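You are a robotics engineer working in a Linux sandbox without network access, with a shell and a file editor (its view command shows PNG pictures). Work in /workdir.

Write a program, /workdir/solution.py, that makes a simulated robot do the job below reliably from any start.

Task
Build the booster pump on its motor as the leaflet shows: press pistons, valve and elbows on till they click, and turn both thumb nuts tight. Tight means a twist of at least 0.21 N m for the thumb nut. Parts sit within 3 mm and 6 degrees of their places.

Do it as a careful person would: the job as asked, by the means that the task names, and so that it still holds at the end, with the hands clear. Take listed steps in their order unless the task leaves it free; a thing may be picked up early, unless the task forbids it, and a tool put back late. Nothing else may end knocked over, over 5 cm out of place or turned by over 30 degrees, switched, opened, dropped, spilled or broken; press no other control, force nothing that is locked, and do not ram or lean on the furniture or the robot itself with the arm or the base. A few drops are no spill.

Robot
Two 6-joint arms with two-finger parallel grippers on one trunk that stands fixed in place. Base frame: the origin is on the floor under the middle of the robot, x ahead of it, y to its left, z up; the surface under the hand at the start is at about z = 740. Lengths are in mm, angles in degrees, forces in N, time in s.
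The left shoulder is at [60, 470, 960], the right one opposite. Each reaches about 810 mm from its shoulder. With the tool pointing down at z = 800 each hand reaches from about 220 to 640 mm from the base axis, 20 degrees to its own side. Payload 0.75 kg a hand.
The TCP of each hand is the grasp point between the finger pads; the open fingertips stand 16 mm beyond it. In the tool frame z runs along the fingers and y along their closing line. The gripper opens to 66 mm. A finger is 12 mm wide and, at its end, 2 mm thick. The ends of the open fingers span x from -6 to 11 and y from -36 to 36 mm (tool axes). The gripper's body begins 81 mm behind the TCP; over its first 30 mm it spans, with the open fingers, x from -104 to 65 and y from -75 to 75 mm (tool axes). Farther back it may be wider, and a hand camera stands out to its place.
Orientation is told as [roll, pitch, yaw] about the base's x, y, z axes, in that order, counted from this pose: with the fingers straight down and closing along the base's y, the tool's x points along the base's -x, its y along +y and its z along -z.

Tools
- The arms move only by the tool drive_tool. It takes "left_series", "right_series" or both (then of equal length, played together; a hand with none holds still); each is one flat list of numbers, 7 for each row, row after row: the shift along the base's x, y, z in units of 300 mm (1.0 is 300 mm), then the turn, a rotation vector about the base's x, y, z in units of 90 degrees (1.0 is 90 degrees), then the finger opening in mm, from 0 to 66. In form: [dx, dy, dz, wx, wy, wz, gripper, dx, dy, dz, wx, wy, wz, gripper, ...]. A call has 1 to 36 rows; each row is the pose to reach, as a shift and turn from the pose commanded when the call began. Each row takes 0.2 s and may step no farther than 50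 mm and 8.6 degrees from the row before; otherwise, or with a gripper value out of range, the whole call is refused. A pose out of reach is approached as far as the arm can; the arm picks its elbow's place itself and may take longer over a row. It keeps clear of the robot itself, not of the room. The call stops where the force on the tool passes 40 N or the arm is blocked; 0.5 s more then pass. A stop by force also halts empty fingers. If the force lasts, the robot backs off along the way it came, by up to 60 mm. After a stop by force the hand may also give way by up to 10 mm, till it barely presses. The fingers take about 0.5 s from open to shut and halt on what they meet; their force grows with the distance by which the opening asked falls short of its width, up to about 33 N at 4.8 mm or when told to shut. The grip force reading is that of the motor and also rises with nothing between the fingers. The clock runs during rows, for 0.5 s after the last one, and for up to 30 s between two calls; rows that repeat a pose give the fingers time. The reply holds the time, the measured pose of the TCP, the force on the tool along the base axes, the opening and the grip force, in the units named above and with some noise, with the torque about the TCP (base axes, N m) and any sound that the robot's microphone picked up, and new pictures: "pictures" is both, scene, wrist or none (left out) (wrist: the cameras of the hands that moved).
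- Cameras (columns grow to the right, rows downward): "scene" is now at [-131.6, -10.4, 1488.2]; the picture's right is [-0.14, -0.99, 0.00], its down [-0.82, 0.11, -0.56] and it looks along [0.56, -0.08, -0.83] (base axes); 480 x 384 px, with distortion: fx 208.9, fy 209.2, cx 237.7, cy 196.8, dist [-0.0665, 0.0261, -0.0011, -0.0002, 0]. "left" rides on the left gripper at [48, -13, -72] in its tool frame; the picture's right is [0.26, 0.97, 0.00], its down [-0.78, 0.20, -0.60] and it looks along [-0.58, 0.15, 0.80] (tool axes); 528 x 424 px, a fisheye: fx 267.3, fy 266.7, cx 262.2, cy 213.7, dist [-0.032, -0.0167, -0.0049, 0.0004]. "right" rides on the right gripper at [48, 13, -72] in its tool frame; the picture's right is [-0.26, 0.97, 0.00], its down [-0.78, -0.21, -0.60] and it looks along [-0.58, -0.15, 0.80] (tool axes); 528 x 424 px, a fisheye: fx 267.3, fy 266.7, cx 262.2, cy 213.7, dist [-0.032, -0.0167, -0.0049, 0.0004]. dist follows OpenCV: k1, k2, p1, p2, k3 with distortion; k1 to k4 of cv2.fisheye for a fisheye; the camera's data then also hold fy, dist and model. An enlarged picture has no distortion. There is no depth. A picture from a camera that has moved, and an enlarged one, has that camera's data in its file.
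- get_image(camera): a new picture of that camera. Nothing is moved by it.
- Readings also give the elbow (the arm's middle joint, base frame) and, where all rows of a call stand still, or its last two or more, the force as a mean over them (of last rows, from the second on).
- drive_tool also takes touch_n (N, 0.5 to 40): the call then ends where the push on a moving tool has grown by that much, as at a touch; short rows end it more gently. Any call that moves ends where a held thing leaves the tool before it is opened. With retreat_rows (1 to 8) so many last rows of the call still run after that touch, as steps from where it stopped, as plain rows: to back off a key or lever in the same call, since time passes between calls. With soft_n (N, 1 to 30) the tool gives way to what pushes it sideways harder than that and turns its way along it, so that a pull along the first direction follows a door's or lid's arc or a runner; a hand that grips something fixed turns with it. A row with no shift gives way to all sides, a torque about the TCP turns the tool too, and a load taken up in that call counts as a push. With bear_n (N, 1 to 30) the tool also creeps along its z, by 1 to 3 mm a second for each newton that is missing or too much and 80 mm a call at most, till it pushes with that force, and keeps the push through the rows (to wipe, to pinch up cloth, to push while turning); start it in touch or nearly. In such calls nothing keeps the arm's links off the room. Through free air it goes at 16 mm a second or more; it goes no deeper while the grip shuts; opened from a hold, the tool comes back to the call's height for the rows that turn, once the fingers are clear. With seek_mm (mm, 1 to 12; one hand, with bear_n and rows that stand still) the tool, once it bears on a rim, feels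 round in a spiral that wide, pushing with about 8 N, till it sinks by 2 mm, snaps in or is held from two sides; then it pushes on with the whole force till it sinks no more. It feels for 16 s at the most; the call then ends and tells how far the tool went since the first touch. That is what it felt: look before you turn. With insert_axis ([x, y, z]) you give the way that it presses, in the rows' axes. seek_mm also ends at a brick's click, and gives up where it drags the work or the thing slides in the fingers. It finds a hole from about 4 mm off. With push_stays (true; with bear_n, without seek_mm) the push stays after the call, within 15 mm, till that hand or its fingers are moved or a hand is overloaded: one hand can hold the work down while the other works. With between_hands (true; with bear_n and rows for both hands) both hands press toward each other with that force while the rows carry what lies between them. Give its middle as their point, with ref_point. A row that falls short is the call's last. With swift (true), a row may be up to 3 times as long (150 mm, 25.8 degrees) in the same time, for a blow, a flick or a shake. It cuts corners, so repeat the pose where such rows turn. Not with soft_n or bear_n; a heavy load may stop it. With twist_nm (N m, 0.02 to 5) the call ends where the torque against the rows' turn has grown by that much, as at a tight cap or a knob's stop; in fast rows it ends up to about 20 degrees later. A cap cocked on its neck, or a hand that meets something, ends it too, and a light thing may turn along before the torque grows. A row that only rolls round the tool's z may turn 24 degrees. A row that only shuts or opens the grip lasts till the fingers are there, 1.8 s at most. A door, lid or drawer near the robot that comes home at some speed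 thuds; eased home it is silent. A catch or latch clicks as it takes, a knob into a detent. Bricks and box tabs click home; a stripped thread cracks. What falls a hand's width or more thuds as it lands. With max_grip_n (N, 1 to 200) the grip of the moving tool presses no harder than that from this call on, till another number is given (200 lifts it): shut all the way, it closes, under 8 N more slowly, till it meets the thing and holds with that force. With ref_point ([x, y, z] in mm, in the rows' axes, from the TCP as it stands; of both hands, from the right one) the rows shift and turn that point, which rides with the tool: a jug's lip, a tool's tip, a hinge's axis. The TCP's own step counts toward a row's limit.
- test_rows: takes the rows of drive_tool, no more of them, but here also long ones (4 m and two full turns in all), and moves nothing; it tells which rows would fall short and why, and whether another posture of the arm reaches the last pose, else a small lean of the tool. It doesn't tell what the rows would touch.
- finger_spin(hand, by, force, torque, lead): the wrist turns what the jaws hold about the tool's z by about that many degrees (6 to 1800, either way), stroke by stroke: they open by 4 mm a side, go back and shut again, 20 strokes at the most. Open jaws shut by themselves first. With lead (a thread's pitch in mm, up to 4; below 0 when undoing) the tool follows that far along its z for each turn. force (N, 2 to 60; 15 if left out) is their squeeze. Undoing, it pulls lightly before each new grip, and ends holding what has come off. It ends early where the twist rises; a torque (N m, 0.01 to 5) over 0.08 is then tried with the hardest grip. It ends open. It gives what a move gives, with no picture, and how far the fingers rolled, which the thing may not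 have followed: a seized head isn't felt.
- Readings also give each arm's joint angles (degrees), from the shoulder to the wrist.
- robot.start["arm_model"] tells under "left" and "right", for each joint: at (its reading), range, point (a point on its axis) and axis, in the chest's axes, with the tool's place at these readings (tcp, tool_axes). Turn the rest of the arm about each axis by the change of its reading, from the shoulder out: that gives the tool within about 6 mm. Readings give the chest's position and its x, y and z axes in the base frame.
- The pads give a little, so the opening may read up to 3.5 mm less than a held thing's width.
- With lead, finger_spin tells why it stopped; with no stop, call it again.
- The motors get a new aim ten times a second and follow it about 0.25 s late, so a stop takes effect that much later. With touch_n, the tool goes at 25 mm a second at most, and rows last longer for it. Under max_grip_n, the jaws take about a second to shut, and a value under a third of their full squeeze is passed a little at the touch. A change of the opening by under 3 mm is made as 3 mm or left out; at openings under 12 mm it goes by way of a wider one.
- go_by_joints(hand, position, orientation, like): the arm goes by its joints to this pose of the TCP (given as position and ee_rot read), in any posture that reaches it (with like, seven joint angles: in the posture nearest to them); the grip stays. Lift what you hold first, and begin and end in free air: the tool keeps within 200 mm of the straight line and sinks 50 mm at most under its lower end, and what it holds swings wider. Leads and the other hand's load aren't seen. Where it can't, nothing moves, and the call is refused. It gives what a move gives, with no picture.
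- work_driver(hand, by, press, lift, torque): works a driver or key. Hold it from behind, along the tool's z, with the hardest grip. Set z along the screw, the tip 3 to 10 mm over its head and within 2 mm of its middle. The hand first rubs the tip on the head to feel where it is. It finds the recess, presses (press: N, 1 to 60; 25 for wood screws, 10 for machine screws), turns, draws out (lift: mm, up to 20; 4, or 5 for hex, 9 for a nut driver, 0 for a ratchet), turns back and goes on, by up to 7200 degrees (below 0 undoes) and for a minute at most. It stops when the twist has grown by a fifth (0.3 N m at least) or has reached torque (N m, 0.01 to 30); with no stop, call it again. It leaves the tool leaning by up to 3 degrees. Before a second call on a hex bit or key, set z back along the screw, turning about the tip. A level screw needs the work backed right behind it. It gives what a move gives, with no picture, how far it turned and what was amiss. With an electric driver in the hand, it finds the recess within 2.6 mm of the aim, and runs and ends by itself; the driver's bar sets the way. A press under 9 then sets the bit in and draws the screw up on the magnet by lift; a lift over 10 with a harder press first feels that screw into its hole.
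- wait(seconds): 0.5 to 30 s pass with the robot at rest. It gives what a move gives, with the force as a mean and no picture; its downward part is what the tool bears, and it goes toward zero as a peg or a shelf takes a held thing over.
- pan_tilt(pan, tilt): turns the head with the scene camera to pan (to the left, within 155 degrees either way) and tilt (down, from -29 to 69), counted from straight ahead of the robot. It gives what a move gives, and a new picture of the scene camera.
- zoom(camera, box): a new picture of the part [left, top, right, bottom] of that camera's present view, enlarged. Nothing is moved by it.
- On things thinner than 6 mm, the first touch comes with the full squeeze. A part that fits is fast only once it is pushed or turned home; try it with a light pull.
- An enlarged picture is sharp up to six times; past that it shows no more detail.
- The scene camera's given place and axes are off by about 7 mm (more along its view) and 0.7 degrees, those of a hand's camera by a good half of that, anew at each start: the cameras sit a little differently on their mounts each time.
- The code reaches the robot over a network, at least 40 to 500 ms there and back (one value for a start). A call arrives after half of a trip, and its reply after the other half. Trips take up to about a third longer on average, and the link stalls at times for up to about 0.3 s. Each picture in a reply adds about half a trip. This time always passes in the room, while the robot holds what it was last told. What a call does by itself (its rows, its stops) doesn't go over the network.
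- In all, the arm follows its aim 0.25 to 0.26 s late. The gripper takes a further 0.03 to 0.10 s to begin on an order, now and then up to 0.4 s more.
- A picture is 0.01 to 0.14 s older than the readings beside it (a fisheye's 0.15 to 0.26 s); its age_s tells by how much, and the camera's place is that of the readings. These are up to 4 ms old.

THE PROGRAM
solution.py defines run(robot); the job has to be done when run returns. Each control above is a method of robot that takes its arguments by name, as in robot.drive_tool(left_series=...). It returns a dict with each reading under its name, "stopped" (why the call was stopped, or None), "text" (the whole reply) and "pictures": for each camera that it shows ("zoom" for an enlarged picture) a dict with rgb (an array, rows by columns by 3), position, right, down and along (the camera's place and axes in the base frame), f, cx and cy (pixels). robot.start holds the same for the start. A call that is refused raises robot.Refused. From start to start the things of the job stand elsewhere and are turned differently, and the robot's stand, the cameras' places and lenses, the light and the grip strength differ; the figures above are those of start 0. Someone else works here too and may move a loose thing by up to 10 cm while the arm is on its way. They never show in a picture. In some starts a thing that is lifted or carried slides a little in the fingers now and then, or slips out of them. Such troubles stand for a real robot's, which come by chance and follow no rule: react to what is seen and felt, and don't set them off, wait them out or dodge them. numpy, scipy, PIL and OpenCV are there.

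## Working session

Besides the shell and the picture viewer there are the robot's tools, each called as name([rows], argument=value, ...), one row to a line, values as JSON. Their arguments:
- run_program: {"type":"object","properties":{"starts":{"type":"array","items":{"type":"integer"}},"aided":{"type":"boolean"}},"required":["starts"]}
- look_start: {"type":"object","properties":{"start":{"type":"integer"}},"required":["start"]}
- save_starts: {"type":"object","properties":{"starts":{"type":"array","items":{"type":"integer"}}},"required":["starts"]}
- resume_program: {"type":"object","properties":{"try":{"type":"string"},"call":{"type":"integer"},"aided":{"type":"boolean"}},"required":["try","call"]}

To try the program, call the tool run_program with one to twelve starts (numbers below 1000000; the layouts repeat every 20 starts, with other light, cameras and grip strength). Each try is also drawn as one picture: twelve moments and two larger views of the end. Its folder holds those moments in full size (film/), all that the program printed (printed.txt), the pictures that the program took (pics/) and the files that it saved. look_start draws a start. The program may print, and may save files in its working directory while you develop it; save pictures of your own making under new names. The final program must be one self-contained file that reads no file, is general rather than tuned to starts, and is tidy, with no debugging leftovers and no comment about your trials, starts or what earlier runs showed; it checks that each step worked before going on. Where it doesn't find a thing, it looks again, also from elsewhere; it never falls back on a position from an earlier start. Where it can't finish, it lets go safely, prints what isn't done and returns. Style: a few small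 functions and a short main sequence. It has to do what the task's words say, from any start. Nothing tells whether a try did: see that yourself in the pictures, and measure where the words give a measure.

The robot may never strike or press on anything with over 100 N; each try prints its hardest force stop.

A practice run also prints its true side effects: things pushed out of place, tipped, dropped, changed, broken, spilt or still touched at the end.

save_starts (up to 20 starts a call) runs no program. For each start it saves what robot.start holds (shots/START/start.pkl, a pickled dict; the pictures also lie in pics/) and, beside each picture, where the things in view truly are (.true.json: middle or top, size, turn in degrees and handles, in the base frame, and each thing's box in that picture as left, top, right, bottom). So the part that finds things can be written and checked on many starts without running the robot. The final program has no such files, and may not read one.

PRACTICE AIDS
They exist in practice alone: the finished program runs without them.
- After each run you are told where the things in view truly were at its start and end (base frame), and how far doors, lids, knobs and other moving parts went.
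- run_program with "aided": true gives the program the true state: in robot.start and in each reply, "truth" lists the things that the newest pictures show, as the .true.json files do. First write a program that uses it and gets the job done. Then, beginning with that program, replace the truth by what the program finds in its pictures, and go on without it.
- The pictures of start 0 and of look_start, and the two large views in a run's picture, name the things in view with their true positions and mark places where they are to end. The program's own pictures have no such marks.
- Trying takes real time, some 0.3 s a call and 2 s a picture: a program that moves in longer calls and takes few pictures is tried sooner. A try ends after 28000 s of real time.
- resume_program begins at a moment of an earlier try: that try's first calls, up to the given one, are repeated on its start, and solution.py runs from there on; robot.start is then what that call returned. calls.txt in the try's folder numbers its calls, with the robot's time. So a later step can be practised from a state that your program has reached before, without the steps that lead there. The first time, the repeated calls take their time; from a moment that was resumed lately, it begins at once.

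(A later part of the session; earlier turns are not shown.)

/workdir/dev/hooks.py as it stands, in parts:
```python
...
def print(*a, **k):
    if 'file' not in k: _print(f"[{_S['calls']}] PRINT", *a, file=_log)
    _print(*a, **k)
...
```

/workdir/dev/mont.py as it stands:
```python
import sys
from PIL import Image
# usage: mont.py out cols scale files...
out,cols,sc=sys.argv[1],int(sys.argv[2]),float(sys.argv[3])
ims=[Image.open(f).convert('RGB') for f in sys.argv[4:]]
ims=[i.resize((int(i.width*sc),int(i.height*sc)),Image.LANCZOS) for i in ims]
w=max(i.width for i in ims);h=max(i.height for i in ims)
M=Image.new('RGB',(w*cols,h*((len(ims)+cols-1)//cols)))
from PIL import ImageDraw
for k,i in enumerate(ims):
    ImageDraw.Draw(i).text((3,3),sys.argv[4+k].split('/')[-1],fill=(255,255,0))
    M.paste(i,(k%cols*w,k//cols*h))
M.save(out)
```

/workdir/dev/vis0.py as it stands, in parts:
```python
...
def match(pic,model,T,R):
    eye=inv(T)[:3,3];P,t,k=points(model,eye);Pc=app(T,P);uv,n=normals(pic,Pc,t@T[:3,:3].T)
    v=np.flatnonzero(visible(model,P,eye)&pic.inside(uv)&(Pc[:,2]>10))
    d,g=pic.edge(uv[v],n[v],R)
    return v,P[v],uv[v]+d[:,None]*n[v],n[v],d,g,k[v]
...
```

```bash
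cd /workdir; grep -B1 -A3 "slipped out" runs/0[234]*/log.txt | grep -E "slipped|thud" | cut -c1-140 | head -20; for r in runs/036* runs/037* runs/039* runs/040*; do echo -n "$(basename $r): $(grep -c '^\[[0-9]*\] -- pick' $r/log.txt) picks; "; done; sed -n 150,220p src/e_vision.py
```

```text
runs/036_start8/log.txt:[390] PRINT Trouble: the outlet valve slipped out of the fingers.
runs/036_start8/log.txt:[672] PRINT Trouble: the thumb nut slipped out of the fingers.
runs/037_start26/log.txt:[592] PRINT Trouble: the pump head slipped out of the fingers.
runs/039_start21/log.txt:[210] PRINT Trouble: the diaphragm slipped out of the fingers.
runs/039_start52/log.txt:[424] PRINT Trouble: the diaphragm slipped out of the fingers.
runs/040_start66/log.txt:[470] PRINT Trouble: the head gasket slipped out of the fingers.
036_start0: 10 picks; 036_start12: 5 picks; 036_start5: 15 picks; 036_start8: 22 picks; 037_start20: 15 picks; 037_start26: 16 picks; 037_start29: 18 picks; 037_start32: 9 picks; 039_start21: 4 picks; 039_start35: 8 picks; 039_start46: 4 picks; 039_start52: 7 picks; 040_start63: 14 picks; 040_start66: 15 picks; 040_start72: 19 picks; 040_start79: 20 picks;     def temper(self, information, pull, points, T):
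        """Allows for the shapes being slightly off, which tells most along the line of sight."""
        middle = points.mean(0)
        size = 2 * np.sqrt(points.var(0).sum())
        sight = inv(T)[:3, 3] - middle
        errors = np.c_[np.diag(spread(.08, 8 / size + .03)), np.r_[sight * .25 / size, 0, 0, 0]]
        errors = carried(at(*-middle)) @ errors
        softer = inv(np.eye(6) + information @ errors @ errors.T)
        return softer @ information, softer @ pull

    def fit(self, solids, T, cov, others=()):
        fits = [self.refine(solids, guess, reach, T, cov, others) for guess, reach in self.guesses(solids, T, cov, others)]
        return max(fits, key=lambda fit: fit.merit, default=Fit(T, 0, 0, None, None))

    def colours(self, points, T):
        return self.sample(self.pixels(moved(T, points))[None])[0]

    def painted(self, paint, T, others=()):
        """How well the colours of a part at T are there, from 0 to 1."""
        shown = [(colour, points[self.in_view(points, T, (), others)]) for colour, points in paint]
        return np.mean([np.median(likeness(self.colours(points, T), colour)) for colour, points in shown if len(points)] or 0)


def likeness(rgb, colour):
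    red, green, blue = np.moveaxis(np.log((np.maximum(rgb, 0) + 8) / np.add(colour, 8)), -1, 0)
    return 1 / (1 + ((red - green) / .25) ** 2 + ((green - blue) / .35) ** 2 + (green / .6) ** 2)


Fit = collections.namedtuple("Fit", "T share merit information pull")


def stitched(tiles):
    """One picture from several enlargements by a camera that stood still."""
    f = min(tile["f"] for tile in tiles)
    lows = np.array([-np.array([t["cx"], t["cy"]]) * f / t["f"] for t in tiles])
    highs = lows + [np.array(t["rgb"].shape[1::-1]) * f / t["f"] for t in tiles]
    middle, size = -lows.min(0), np.ptp(np.vstack([lows, highs]), axis=0).astype(int).tolist()
    total = 0
    for tile, low in zip(tiles, lows):
        fade = np.outer(*(np.bartlett(n) for n in tile["rgb"].shape[:2]))[..., None] ** 2
        warp = np.c_[np.eye(2) * f / tile["f"], low + middle]
        total = total + cv2.warpAffine(np.dstack([tile["rgb"] * fade, fade]), warp, size)
    return Picture(total[..., :3] / (total[..., 3:] + 1e-12), f, *middle)


def search(picture, camera, kind, place, extent):
    """Where a kind of part may stand upright in a rectangle of the table: scores and fits, the best first."""
    view, z = inv(camera), TABLE_Z + kind.rests
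    scale = picture.f / moved(view, [*place, z])[2]
    shrink = int(np.clip(scale * np.interp(kind.radius, (7, 50), (.9, 1.6)) + .5, 1, 6))
    cells = [middle + half * ((np.arange(n) + .5) * 2 / n - 1)
             for middle, half, n in zip(place, extent, np.ceil(np.divide(extent, 35 * shrink / scale)))]
    found, kept = [], []
    for x, y, yaw in itertools.product(*cells, np.arange(0, kind.period or 1, np.interp(kind.radius, (20, 50), (15, 7.5)))):
        T = view @ at(x, y, z, yaw)
        points, tangents = picture.outline(kind.solids, T, border=-80)
        if len(points) < 12:
            continue
        shifts, scores = picture.shifted_edges(*(a[::1 + len(points) // 100] for a in (points, tangents)), T, 999, shrink)
        scores *= picture.shifted_paint(kind.paint, T, 999, shrink)
        peaks = np.flatnonzero(scores == cv2.dilate(scores, np.ones((9, 9))))
        for i in peaks[np.argsort(-scores.flat[peaks])[:5]]:
            ray = camera[:3, :3] @ [*(picture.pixels(T[:3, 3]) + shifts.reshape(-1, 2)[i] - picture.middle), picture.f]
            found.append((scores.flat[i], camera[:3, 3] + ray * (z - camera[2, 3]) / ray[2], yaw))
    for score, spot, yaw in sorted(found, key=lambda each: -each[0])[:400]:
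        if len(kept) < 14 and all(norm(spot - T[:3, 3]) > 10 or abs(wrap(yaw - yaw_of(T), kind.period or 1)) > 25 for T in kept):
            kept.append(at(*spot, yaw))
    fits = [picture.fit(kind.solids, view @ T, np.diag(spread((4, 4, 4), (1, 1, 5)) ** 2)) for T in kept]
    return sorted(((fit.share * picture.painted(kind.paint, fit.T), fit) for fit in fits), key=lambda each: -each[0])
```

```bash
cd /workdir; python3 dev/mont.py /tmp/m.jpg 2 1.0 runs/040_start66/fit_0486.jpg runs/040_start66/fit_0487.jpg
```

```text
(no output)
```

View /tmp/m.jpg

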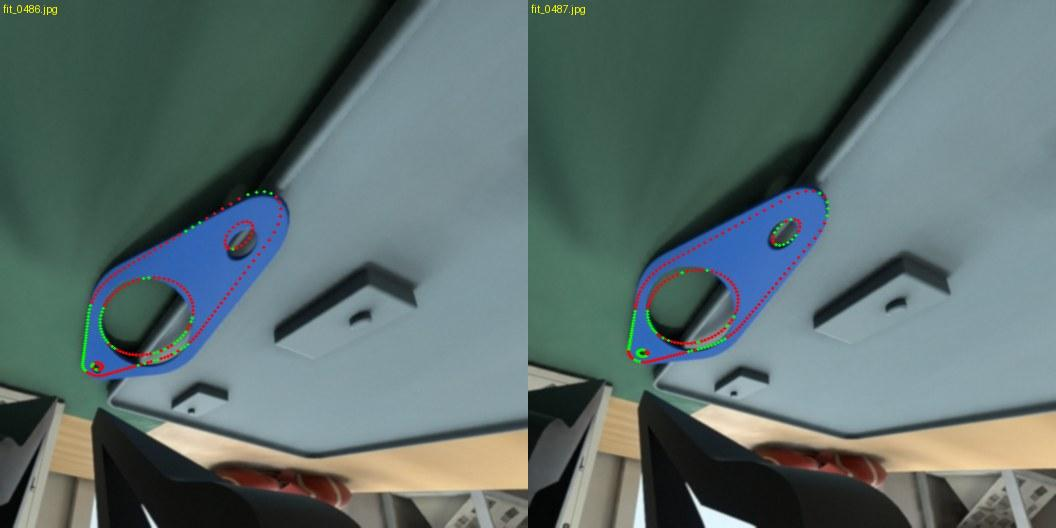

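```bash
cd /workdir; cat > /tmp/n1.py <<'EOF'
import re,sys
for run in sys.argv[1:]:
    L=open(f'/workdir/runs/{run}/log.txt').read().split('\n');on=False;s='';nz=None
    for l in L:
        if '-- tighten' in l: on=True;print(run,'tighten')
        if 'FIRM' in l or 'PRINT' in l: 
            if on: print(s,l[:60]);s=''
            on=False
        if not on: continue
        m=re.match(r'\[\d+\] nut \((\S+) (\S+) (\S+)\).*motor \((\S+) (\S+) (\S+) \S+ \S+ (\S+)\)',l)
        if m:
            import math
            x,y,z,mx,my,mz,a=map(float,m.groups());a=math.radians(a);nx,ny=mx+x*math.cos(a)-y*math.sin(a),my+x*math.sin(a)+y*math.cos(a);nz=mz+z
            print(s,f'-> {z} m {mx:.0f} {my:.0f}');s=''
        m=re.match(r'\[\d+\] [LR] t(\d+) n(\d+) tips \((\S+) (\S+) (\S+)\) F \(\S+ \S+ (\S+)\) M (\S+) g (\S+)',l)
        if m and nz:
            t,n,x,y,z,fz,M,g=map(float,m.groups())
            if n>2: s+=f' {"B" if g>35 else ""}n{n:.0f}:{z-nz:.0f}/{math.hypot(x-nx,y-ny):.0f}'
EOF
python3 /tmp/n1.py 040_start72 040_start79 | cut -c1-120 | awk 'NR%2==1 || /tighten|FIRM/'
```

```text
040_start72 tighten
 n8:4/1 n7:5/4 n7:5/3 Bn22:5/2 -> 64.0 m 522 -73
 n8:0/1 n7:4/5 n7:4/4 Bn22:6/2 -> 63.4 m 522 -73
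 n8:3/1 n7:6/2 n7:9/1 Bn22:10/2 -> 62.5 m 522 -73
 n8:2/1 n7:6/2 n7:6/1 Bn22:6/1 -> 61.9 m 521 -73
 n8:-0/0 n7:3/4 n7:3/3 Bn22:6/2 -> 61.2 m 521 -72
 n8:1/1 n7:4/2 n7:6/0 Bn22:6/1 -> 60.6 m 521 -72
 n8:1/0 n7:4/4 n7:4/3 Bn22:5/2 -> 60.0 m 521 -73
 n8:3/1 n7:5/2 n7:6/5 Bn22:7/1 -> 59.7 m 521 -73
 [849] FIRM True 0.4 idle 0.06
040_start72 tighten
 n7:14/5 n7:14/4 Bn14:15/3 -> 64.9 m 521 -74
 n7:3/5 n7:6/3 Bn14:9/4 -> 64.4 m 521 -74
 n7:3/5 n7:6/3 Bn14:8/3 -> 63.9 m 521 -74
 n7:2/3 n7:5/1 Bn14:8/2 -> 63.3 m 521 -74
 n7:3/3 n7:6/1 Bn14:10/4 -> 62.7 m 521 -74
 n7:3/4 n7:6/1 Bn14:9/3 -> 62.2 m 520 -74
 n7:2/4 n7:5/1 Bn14:7/4 -> 61.7 m 520 -74
 n7:5/1 n7:7/1 Bn14:8/4 -> 61.3 m 520 -74
 n7:2/1 n7:6/1 Bn14:7/4 -> 60.9 m 520 -74
 n7:6/4 n7:7/1 Bn14:8/4 -> 60.5 m 521 -74
 n7:3/2 n7:6/1 Bn14:7/4 -> 60.0 m 521 -74
 n7:4/2 n7:7/1 Bn14:7/2 -> 59.5 m 521 -74
 n7:4/3 n7:6/0 Bn14:7/3 -> 59.1 m 521 -74
 n7:4/1 n7:8/1 Bn14:7/2 -> 59.0 m 521 -74
 [1088] FIRM True 0.39 idle 0.065
040_start79 tighten
 -> 65.1 m 528 -146
 n7:3/8 n7:10/12 Bn14:10/2 -> 64.6 m 527 -146
 n7:4/1 n7:5/2 n6:5/1 Bn20:6/3 -> 64.2 m 527 -146
 n7:1/2 n7:4/2 n6:5/2 Bn20:7/2 -> 63.3 m 527 -146
 n7:2/3 n7:4/1 n6:4/1 Bn20:7/2 -> 62.6 m 527 -146
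 n7:1/3 n7:4/0 n6:5/0 Bn20:7/3 -> 61.8 m 527 -146
 n7:0/2 n7:4/1 n6:5/2 Bn20:7/2 -> 60.9 m 526 -146
 n7:1/2 n7:5/3 n6:5/3 Bn20:6/2 -> 60.4 m 526 -146
 n7:3/2 n7:6/2 n6:6/2 Bn20:9/3 -> 59.8 m 526 -146
 n7:2/2 n7:5/2 n6:6/2 Bn20:6/1 -> 59.1 m 526 -146
 [862] FIRM True 0.4 idle 0.06
040_start79 tighten
 -> 64.4 m 526 -146
 n8:6/0 n8:4/1 n8:8/0 n8:8/2 n8:4/2 Bn40:6/1 -> 62.6 m 526 -146
 n8:3/1 n8:3/1 n8:8/0 n8:9/1 n8:6/1 Bn40:4/0 -> 61.3 m 526 -146
 n8:3/2 n8:6/1 n8:8/1 n8:8/1 n8:4/1 Bn40:5/1 -> 59.9 m 526 -146
 n8:3/0 n8:4/1 n8:7/0 n8:11/1 n8:6/1 Bn40:5/0 -> 58.5 m 526 -146
 [1011] FIRM True 0.38 idle 0.03
```

```bash
cd /workdir; ls; wc -l src/*.py
```

```text
dev
pics
runs
shots
solution.py
src
start0
  193 src/a_geometry.py
  106 src/b_parts.py
   54 src/c_kinematics.py
  129 src/d_belief.py
  220 src/e_vision.py
  187 src/f_robot.py
  168 src/g_rig.py
  143 src/h_plan.py
  260 src/i_skills.py
   99 src/j_nuts.py
   65 src/z_main.py
 1624 total
```

```bash
cd /workdir; cat src/a_geometry.py src/b_parts.py src/c_kinematics.py
```

```text
"""Builds the booster pump on its motor in the order of the leaflet.

The parts are found by fitting their outlines to enlarged pictures. One Kalman filter holds
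their poses together with the errors of the arms and the cameras. Lengths are in mm, angles
in degrees, forces in N.
"""
import collections
import functools
import itertools

import cv2
import numpy as np
from numpy.linalg import inv, norm, solve
from scipy.spatial import ConvexHull, KDTree
from scipy.spatial.transform import Rotation


class Trouble(Exception):
    """A step did not work."""


# ---------------------------------------------------------------- poses

def pose(rotation, position):
    T = np.eye(4)
    T[:3, :3], T[:3, 3] = rotation, position
    return T


def at(x=0, y=0, z=0, yaw=0):
    c, s = np.cos(np.radians(yaw)), np.sin(np.radians(yaw))
    return np.array([[c, -s, 0, x], [s, c, 0, y], [0, 0, 1, z], [0, 0, 0, 1.0]])


def pitched(angle):
    c, s = np.cos(np.radians(angle)), np.sin(np.radians(angle))
    return np.array([[c, 0, s, 0], [0, 1, 0, 0], [-s, 0, c, 0], [0, 0, 0, 1.0]])


def rolled(angle):
    c, s = np.cos(np.radians(angle)), np.sin(np.radians(angle))
    return np.array([[1, 0, 0, 0], [0, c, -s, 0], [0, s, c, 0], [0, 0, 0, 1.0]])


def twist(v):
    """The pose of a shift and a rotation vector."""
    return pose(cv2.Rodrigues(np.radians(np.array(v[3:], float)))[0], v[:3])


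def untwist(T):
    return np.r_[T[:3, 3], Rotation.from_matrix(T[:3, :3]).as_rotvec(degrees=True)]


def small(T):
    """Like untwist, for a pose that is hardly turned."""
    return np.r_[T[:3, 3], np.degrees([T[2, 1] - T[1, 2], T[0, 2] - T[2, 0], T[1, 0] - T[0, 1]]) / 2]


def carried(T):
    """Turns a small motion in a frame's axes into that of a frame which rides on it at T."""
    R, (x, y, z) = T[:3, :3].T, np.radians(T[:3, 3])
    return np.block([[R, R @ [[0, z, -y], [-z, 0, x], [y, -x, 0]]], [np.zeros((3, 3)), R]])


def moved(T, points):
    return np.asarray(points, float) @ T[:3, :3].T + T[:3, 3]


def yaw_of(T):
    return np.degrees(np.arctan2(T[1, 0] - T[0, 1], T[0, 0] + T[1, 1]))


def tilt_of(T):
    return np.degrees(np.arccos(np.clip(T[2, 2], -1, 1)))


def wrap(angle, period=360):
    return (angle + period / 2) % period - period / 2


def least(entries, default=None):
    """The entry that begins with the smallest number."""
    return min(entries, key=lambda entry: entry[0], default=default)


def corners_of(middle, half):
    return np.array(list(itertools.product(*zip(np.subtract(middle, half), np.add(middle, half)))))


def grid(middle, half, step):
    offsets = np.arange(-half, half + 1, step)
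    return np.array(list(itertools.product(offsets, offsets))) + middle


def compass(step):
    angles = np.radians(np.arange(0, 360, step))
    return np.c_[np.cos(angles), np.sin(angles)]


# ---------------------------------------------------------------- shapes

class Solid:
    """A convex solid, given by its planes, with points and directions along its edges."""
    planes = None
    points = tangents = np.zeros((0, 3))

    def edges(self, eye):
        return self.points, self.tangents

    def distance(self, points):
        return (points @ self.planes[:, :3].T + self.planes[:, 3]).max(-1)

    def hides(self, points, eye, margin):
        if self.planes is None:
            return np.zeros(len(points), bool)
        a = points @ self.planes[:, :3].T + self.planes[:, 3] - margin
        b = self.planes[:, :3] @ eye + self.planes[:, 3] - margin
        t = a / (a - b + 1e-12)
        return (b > 0).any() & ~((a > 0) & (b > 0)).any(1) & (np.where(a > 0, t, 0).max(1) < np.where(b > 0, t, 1).min(1))


class Hull(Solid):
    """The hull of some corners; lines are the pairs of corners that show as edges."""

    def __init__(self, corners, lines=()):
        self.skin = corners = np.array(corners, float)
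        self.planes = np.unique(ConvexHull(corners).equations.round(6), axis=0)
        for i, j in lines:
            along = corners[j] - corners[i]
            count = int(np.ceil(norm(along) / 1.5))
            self.points = np.vstack([self.points, corners[i] + np.outer((np.arange(count) + .5) / count, along)])
            self.tangents = np.vstack([self.tangents, np.tile(along / norm(along), (count, 1))])


class Prism(Solid):
    """An outline drawn out from one height to another.

    shown names the edges to look for: t for the top rim, b for the bottom rim, s for the sides.
    """

    def __init__(self, outline, low, high, shown="tbs", place=np.eye(4), step=2.0):
        self.outline, self.shown, self.place, sides = outline, shown, place, compass(10)
        self.heights = low + (high - low) * (lambda n: (np.arange(n) + .5) / n)(max(2, round((high - low) / step)))
        rim, along = self.along_rim(step)
        levels = [z for letter, z in (("t", high), ("b", low)) if letter in shown]
        if levels:
            self.points = moved(place, np.vstack([np.c_[rim, np.full(len(rim), z)] for z in levels]))
            self.tangents = np.tile(np.c_[along, np.zeros(len(rim))], (len(levels), 1)) @ place[:3, :3].T
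        levels = np.linspace(low, high, 2 + int((high - low) / 6))
        self.skin = moved(place, np.vstack([np.c_[rim, np.full(len(rim), z)] for z in levels]))
        if high > low:
            walls = np.c_[sides, np.zeros(len(sides)), -(self.outline @ sides.T).max(0)]
            self.planes = np.vstack([walls, [0, 0, 1, -high], [0, 0, -1, low]]) @ inv(place)

    def along_rim(self, step):
        loop = np.vstack([self.outline, self.outline[:1]])
        length = np.r_[0, np.cumsum(norm(np.diff(loop, axis=0), axis=1))]
        count = max(8, round(length[-1] / step))
        stations = (np.arange(count) + .5) * length[-1] / count
        before, rim, after = (np.stack([np.interp((stations + d) % length[-1], length, c) for c in loop.T], 1)
                              for d in (-.2, 0, .2))
        return rim, (after - before) / norm(after - before, axis=1)[:, None]

    def edges(self, eye):
        if "s" not in self.shown:
            return self.points, self.tangents
        rays = self.outline - moved(inv(self.place), eye)[:2]
        ahead = rays.mean(0)
        bearing = np.arctan2(rays @ [-ahead[1], ahead[0]], rays @ ahead)
        sides = [[*self.outline[i], z] for i in (bearing.argmin(), bearing.argmax()) for z in self.heights]
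        return (np.vstack([self.points, moved(self.place, sides)]),
                np.vstack([self.tangents, np.tile(self.place[:3, 2], (len(sides), 1))]))


def rounded(discs):
    """The outline round some discs (x, y, radius)."""
    discs, rays = np.array(discs, float), compass(2)
    outer = discs[np.argmax(rays @ discs[:, :2].T + discs[:, 2], 1)]
    return outer[:, :2] + outer[:, 2:] * rays


def rod(radius, low, high, shown="tbs", x=0, y=0, **more):
    return Prism(rounded([(x, y, radius)]), low, high, shown, **{"step": 1.2 if radius < 15 else 2.0, **more})


def ring(radius, z, x=0, y=0, **more):
    return rod(radius, z, z, "t", x, y, **more)


def box(xs, ys, zs):
    return Hull(list(itertools.product(xs, ys, zs)))


# ---------------------------------------------------------------- the parts and the gripper

TABLE_Z, TRAY_DEPTH, STAND_HEIGHT = 740, 4, 12
FLANGE_Z = TABLE_Z + 111.4
STUDS, STUD_TIP = (-42, 42), 73.5
OVAL = rounded([(0, 0, 28)] + [(x, 0, 10) for x in STUDS])
FLUTED = compass(360 / 28) * np.tile([1, .945], 14)[:, None]
PEGS = [(10.8 * x, 10.8 * y) for x in (-1, 1) for y in (-1, 1)]
SPIGOTS = (-17, 17)
WHITE, PALE, GREY, DARK, BLACK = (228, 232, 232), (165, 170, 172), (108, 110, 108), (64, 68, 72), (46, 48, 51)
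ORANGE, YELLOW, BRASS, RED = (180, 97, 35), (175, 148, 34), (117, 92, 27), (145, 46, 42)
BLUE, NAVY = (62, 115, 200), (50, 85, 140)
SIDEWAYS = at(z=24.1) @ pitched(90)


def plate(height, shown="tb"):
    return [Prism(OVAL, 0, height, shown)] + [ring(3.6, height, x) for x in STUDS]


def across(headings, walls=(0,)):
    """Holds across a part's middle or its walls. Each is a cost and a frame whose y is the fingers' closing line."""
    return [((wrap(heading, 90) / 25) ** 2, at(yaw=heading) @ at(0, wall)) for heading in headings for wall in walls]


class Kind:
    """What is known of a sort of part. Its origin is the middle of its underside.

    period: the turn after which it is the same again (0: round)
    paint: pairs of a colour and the points that have it
    rests: how far above the table it lies at first
    width, grip_z, holds: where it can be held
    clicks, soft: whether it snaps on, and whether it is of rubber
    """

    def __init__(self, name, solids, period, paint, rests=TRAY_DEPTH, width=56, grip_z=0, holds=None, clicks=False, soft=False):
        self.name, self.solids, self.period, self.paint, self.rests = name, solids, period, paint, rests
        self.width, self.grip_z, self.clicks, self.soft = width, grip_z, clicks, soft
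        self.holds = holds or across(range(-21, 22, 7) if period == 180 else [0])
        self.ajar = max(width + 3.5, 13)
        self.skin = np.vstack([s.skin for s in solids if s.planes is not None])
        self.radius = norm(self.skin[:, :2], axis=1).max()
        self.bottom, self.height = self.skin[:, 2].min(), self.skin[:, 2].max()
        self.is_plate = self.radius > max(STUDS)


def spots(radius, z, x=0, y=0):
    return np.c_[compass(45) * radius + [x, y], np.full(8, z + .5)]


def lobes(z):
    return np.vstack([spots(4, z, 31), spots(4, z, -31)])


MOTOR = Kind("motor", [
    Prism(OVAL, -7.8, 0, "tb"), rod(35, -16.2, -8.5, "tb"), rod(33.4, -94.3, -16.2, "s", step=4),
    Prism(rounded([(78 * x, 58.7 * y, 1) for x in (-1, 1) for y in (-1, 1)]), -111, -101.4, "t", step=5),
    rod(3.9, 0, 10, "bs"), ring(2.9, 10.7),
    *(s for x in STUDS for s in (rod(2.75, 0, 57, "s", x, step=2), rod(3, 57, STUD_TIP - 1, "s", x),
                                 ring(2, STUD_TIP, x), ring(3.65, 0, x), rod(3.8, -101, -98, "t", x * 1.567)))],
    180, [(PALE, lobes(0)), (DARK, spots(50, -101))], rests=FLANGE_Z - TABLE_Z)
BEARING = Kind("cam bearing", [rod(12, 0, 11.3, "bs"), *(ring(r, 11.7) for r in (11.4, 10.16, 7.22, 4.27))],
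               0, [(GREY, spots(6, 12))], width=24, grip_z=3)
WOBBLE = Kind("wobble plate", [rod(20.5, 0, 15.7), *(ring(r, 15.9, x * 1.025, y * 1.025) for x, y in PEGS for r in (2, 4.1))],
              90, [(ORANGE, spots(9, 16))], width=41, grip_z=4, holds=[(0, at(yaw=yaw)) for yaw in range(0, 90, 15)])
HOUSING = Kind("drive housing", [*plate(19.6), ring(21.85, 19.6)], 180, [(WHITE, lobes(20))], grip_z=6)
DIAPHRAGM = Kind("diaphragm", [*plate(3, "t"), *(rod(2.6, 3, 8.5, "tbs", x, y) for x, y in PEGS)],
                 180, [(DARK, np.vstack([lobes(3), spots(5, 3)]))], rests=STAND_HEIGHT, soft=True,
                 width=5.6, grip_z=3.3, holds=[(0, at(*PEGS[0], 0, yaw)) for yaw in range(0, 360, 15)])
PISTON = Kind("piston", [rod(7, 0, 9.2, "bs"), ring(6.4, 9.8)], 0, [(YELLOW, spots(3.5, 10))],
              width=14, grip_z=4, clicks=True)
VALVE_PLATE = Kind("valve plate", [*plate(15), rod(2.9, 15, 20, "bs"), *(ring(1.5, 15, x, y) for x, y in 17 * compass(30))],
                   180, [(WHITE, lobes(15)), (WHITE, spots(11, 15))], grip_z=4)
VALVE = Kind("outlet valve", [rod(11, 0, 1.2, "t"), rod(6.45, 1.2, 10.7, "ts"), ring(5.55, 11.5)], 0, [(RED, spots(3.5, 11))],
             width=12.9, grip_z=3.5, clicks=True, soft=True)
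GASKET = Kind("head gasket", [*plate(2, "t"), ring(21.8, 2)], 180, [(BLUE, lobes(2))], rests=STAND_HEIGHT, soft=True,
              width=6.2, grip_z=-2.5, holds=across(range(-21, 22, 7), (-24.9, 24.9)))
HEAD = Kind("pump head", [*plate(17.8), *(s for y in SPIGOTS for s in (
    rod(10.6, 17.8, 23.3, "t", 0, y), rod(4.75, 23.3, 35.5, "bs", 0, y), ring(2.6, 37, 0, y)))],
    180, [(BLACK, lobes(18)), (GREY, np.vstack([spots(7.5, 23, 0, y) for y in SPIGOTS]))], grip_z=5)
NUT = Kind("thumb nut", [Prism(14.5 * FLUTED, 4.45, 13.4, "bs", step=1.1), rod(8.5, 0, 4.45, ""),
                         Prism(13.93 * FLUTED, 14, 14, "t", step=1.1), ring(3.15, 14)],
           360 / 14, [(BRASS, spots(9, 14))], width=28.4, grip_z=4)
ELBOW = Kind("elbow", [rod(8.3, .4, 3.5, "b"), rod(9.97, 3.5, 32.1), ring(7.85, 34.2), rod(9.5, 8, 24.6, "ts", place=SIDEWAYS),
                       rod(7.4, 24.6, 28.1, "t", place=SIDEWAYS), ring(4.8, 28.1, place=SIDEWAYS)],
             360, [(PALE, np.vstack([spots(4, 34), spots(3, 33.5, 17)])), (NAVY, moved(SIDEWAYS, spots(7.8, 26.3)[4:6]))],
             width=20, grip_z=20, holds=across((-12, 0, 12, 168, 180, 192)), clicks=True)

TIP = at(3.3, 0, 16.3)
FINGER = [(-4.9, 0, 0), (4.85, 0, 0), (4.8, 1.8, 0), (-4.9, 1.75, 0),
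          (-18.85, 3.8, -36), (11.85, 3.8, -36), (11.85, 17.9, -36), (-18.85, 17.8, -36)]
FINGER_BASE = [(x, y, z) for x in (-33, 22) for y, z in ((6, -72), (29, -72), (7, -96), (28, -96))]
PALM = [box((-35, 28), (-76, 76), (-130, -85)), box((-120, -35), (-24, 24), (-160, -98)),
        box((28, 62), (-26, 26), (-110, -84)), box((-42, 30), (-32, 32), (-230, -130))]


@functools.lru_cache(256)
def gripper(opening):
    """The gripper's solids; its origin is the middle between the fingertips."""
    lines = [(0, 1), (1, 2), (2, 3), (0, 4), (1, 5), (2, 6), (3, 7)]
    solids = []
    for side in (-1, 1):
        tip, base = ((np.array(c) + [0, opening / 2, 0]) * [1, side, 1] for c in (FINGER, FINGER_BASE))
        solids += [Hull(tip, lines), Hull(np.vstack([tip[4:], base]))]
    return solids + PALM


# ---------------------------------------------------------------- the arm's joints

UPPER_ARM, FOREARM, HAND = np.hypot(59.55, 300), 300, 200
CRANK = np.degrees(np.arctan2(59.55, 300))
LOWEST, HIGHEST = np.array([[-170, -60, 15, -150, 14, -168], [170, 66, 160, 150, 120, 168]])
TOOL_AXES = pitched(90)
DOWN = pitched(180)


def leaning(heading, lean):
    """The tool's axes when its fingers point down and, by lean, toward a heading."""
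    return at(yaw=heading) @ pitched(-lean) @ DOWN


class Linkage:
    """An arm's kinematics. The left arm's joints count mirrored."""

    def __init__(self, shoulder):
        self.shoulder = np.array(shoulder)
        self.sense = np.where([1, 0, 0, 1, 0, 1], -np.sign(shoulder[1]), 1)

    def forward(self, joints):
        waist, lift, elbow, roll, bend, spin = joints * self.sense
        return (at(*self.shoulder, waist) @ pitched(lift) @ at(59.55, 0, 300) @ pitched(elbow - 90) @ at(FOREARM)
                @ rolled(roll) @ pitched(bend) @ at(HAND) @ rolled(spin) @ TOOL_AXES)

    def inverse(self, T):
        wrist = T[:3, 3] - HAND * T[:3, 2] - self.shoulder
        reach = min(norm(wrist), UPPER_ARM + FOREARM - .01)
        waist = np.degrees(np.arctan2(wrist[1], wrist[0]))
        inner = np.arccos(np.clip((UPPER_ARM ** 2 + reach ** 2 - FOREARM ** 2) / (2 * UPPER_ARM * reach), -1, 1))
        outer = np.arccos(np.clip((reach ** 2 - UPPER_ARM ** 2 - FOREARM ** 2) / (2 * UPPER_ARM * FOREARM), -1, 1))
        lift = np.degrees(np.arctan2(norm(wrist[:2]), wrist[2]) - inner) - CRANK
        elbow = np.degrees(outer) + CRANK
        R = (at(yaw=waist) @ pitched(lift + elbow - 90)).T @ T @ TOOL_AXES.T
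        hand = np.degrees([np.arctan2(R[1, 0], -R[2, 0]), np.arccos(np.clip(R[0, 0], -1, 1)), np.arctan2(R[0, 1], R[0, 2])])
        return np.r_[waist, lift, elbow, hand] * self.sense

    def jacobian(self, joints):
        """How the tool moves, in its own axes, for a degree at each joint."""
        back = inv(self.forward(joints))
        return np.array([small(back @ self.forward(joints + step)) for step in np.eye(6) * 1e-3]).T * 1e3

    def steps(self, start, goal):
        """Joint positions from start to goal, near enough to each other for one row each."""
        change = untwist(inv(self.forward(start)) @ self.forward(goal))
        count = int(max(norm(change[:3]) / 36, norm(change[3:]) / 8.2, abs(goal - start).max() / 11)) + 1
        stations = np.linspace(start, goal, count + 1)
        return [goal] if count == 1 else [step for pair in zip(stations, stations[1:]) for step in self.steps(*pair)]

    def heading(self, point):
        return np.degrees(np.arctan2(point[1] - self.shoulder[1], point[0] - self.shoulder[0]))
```

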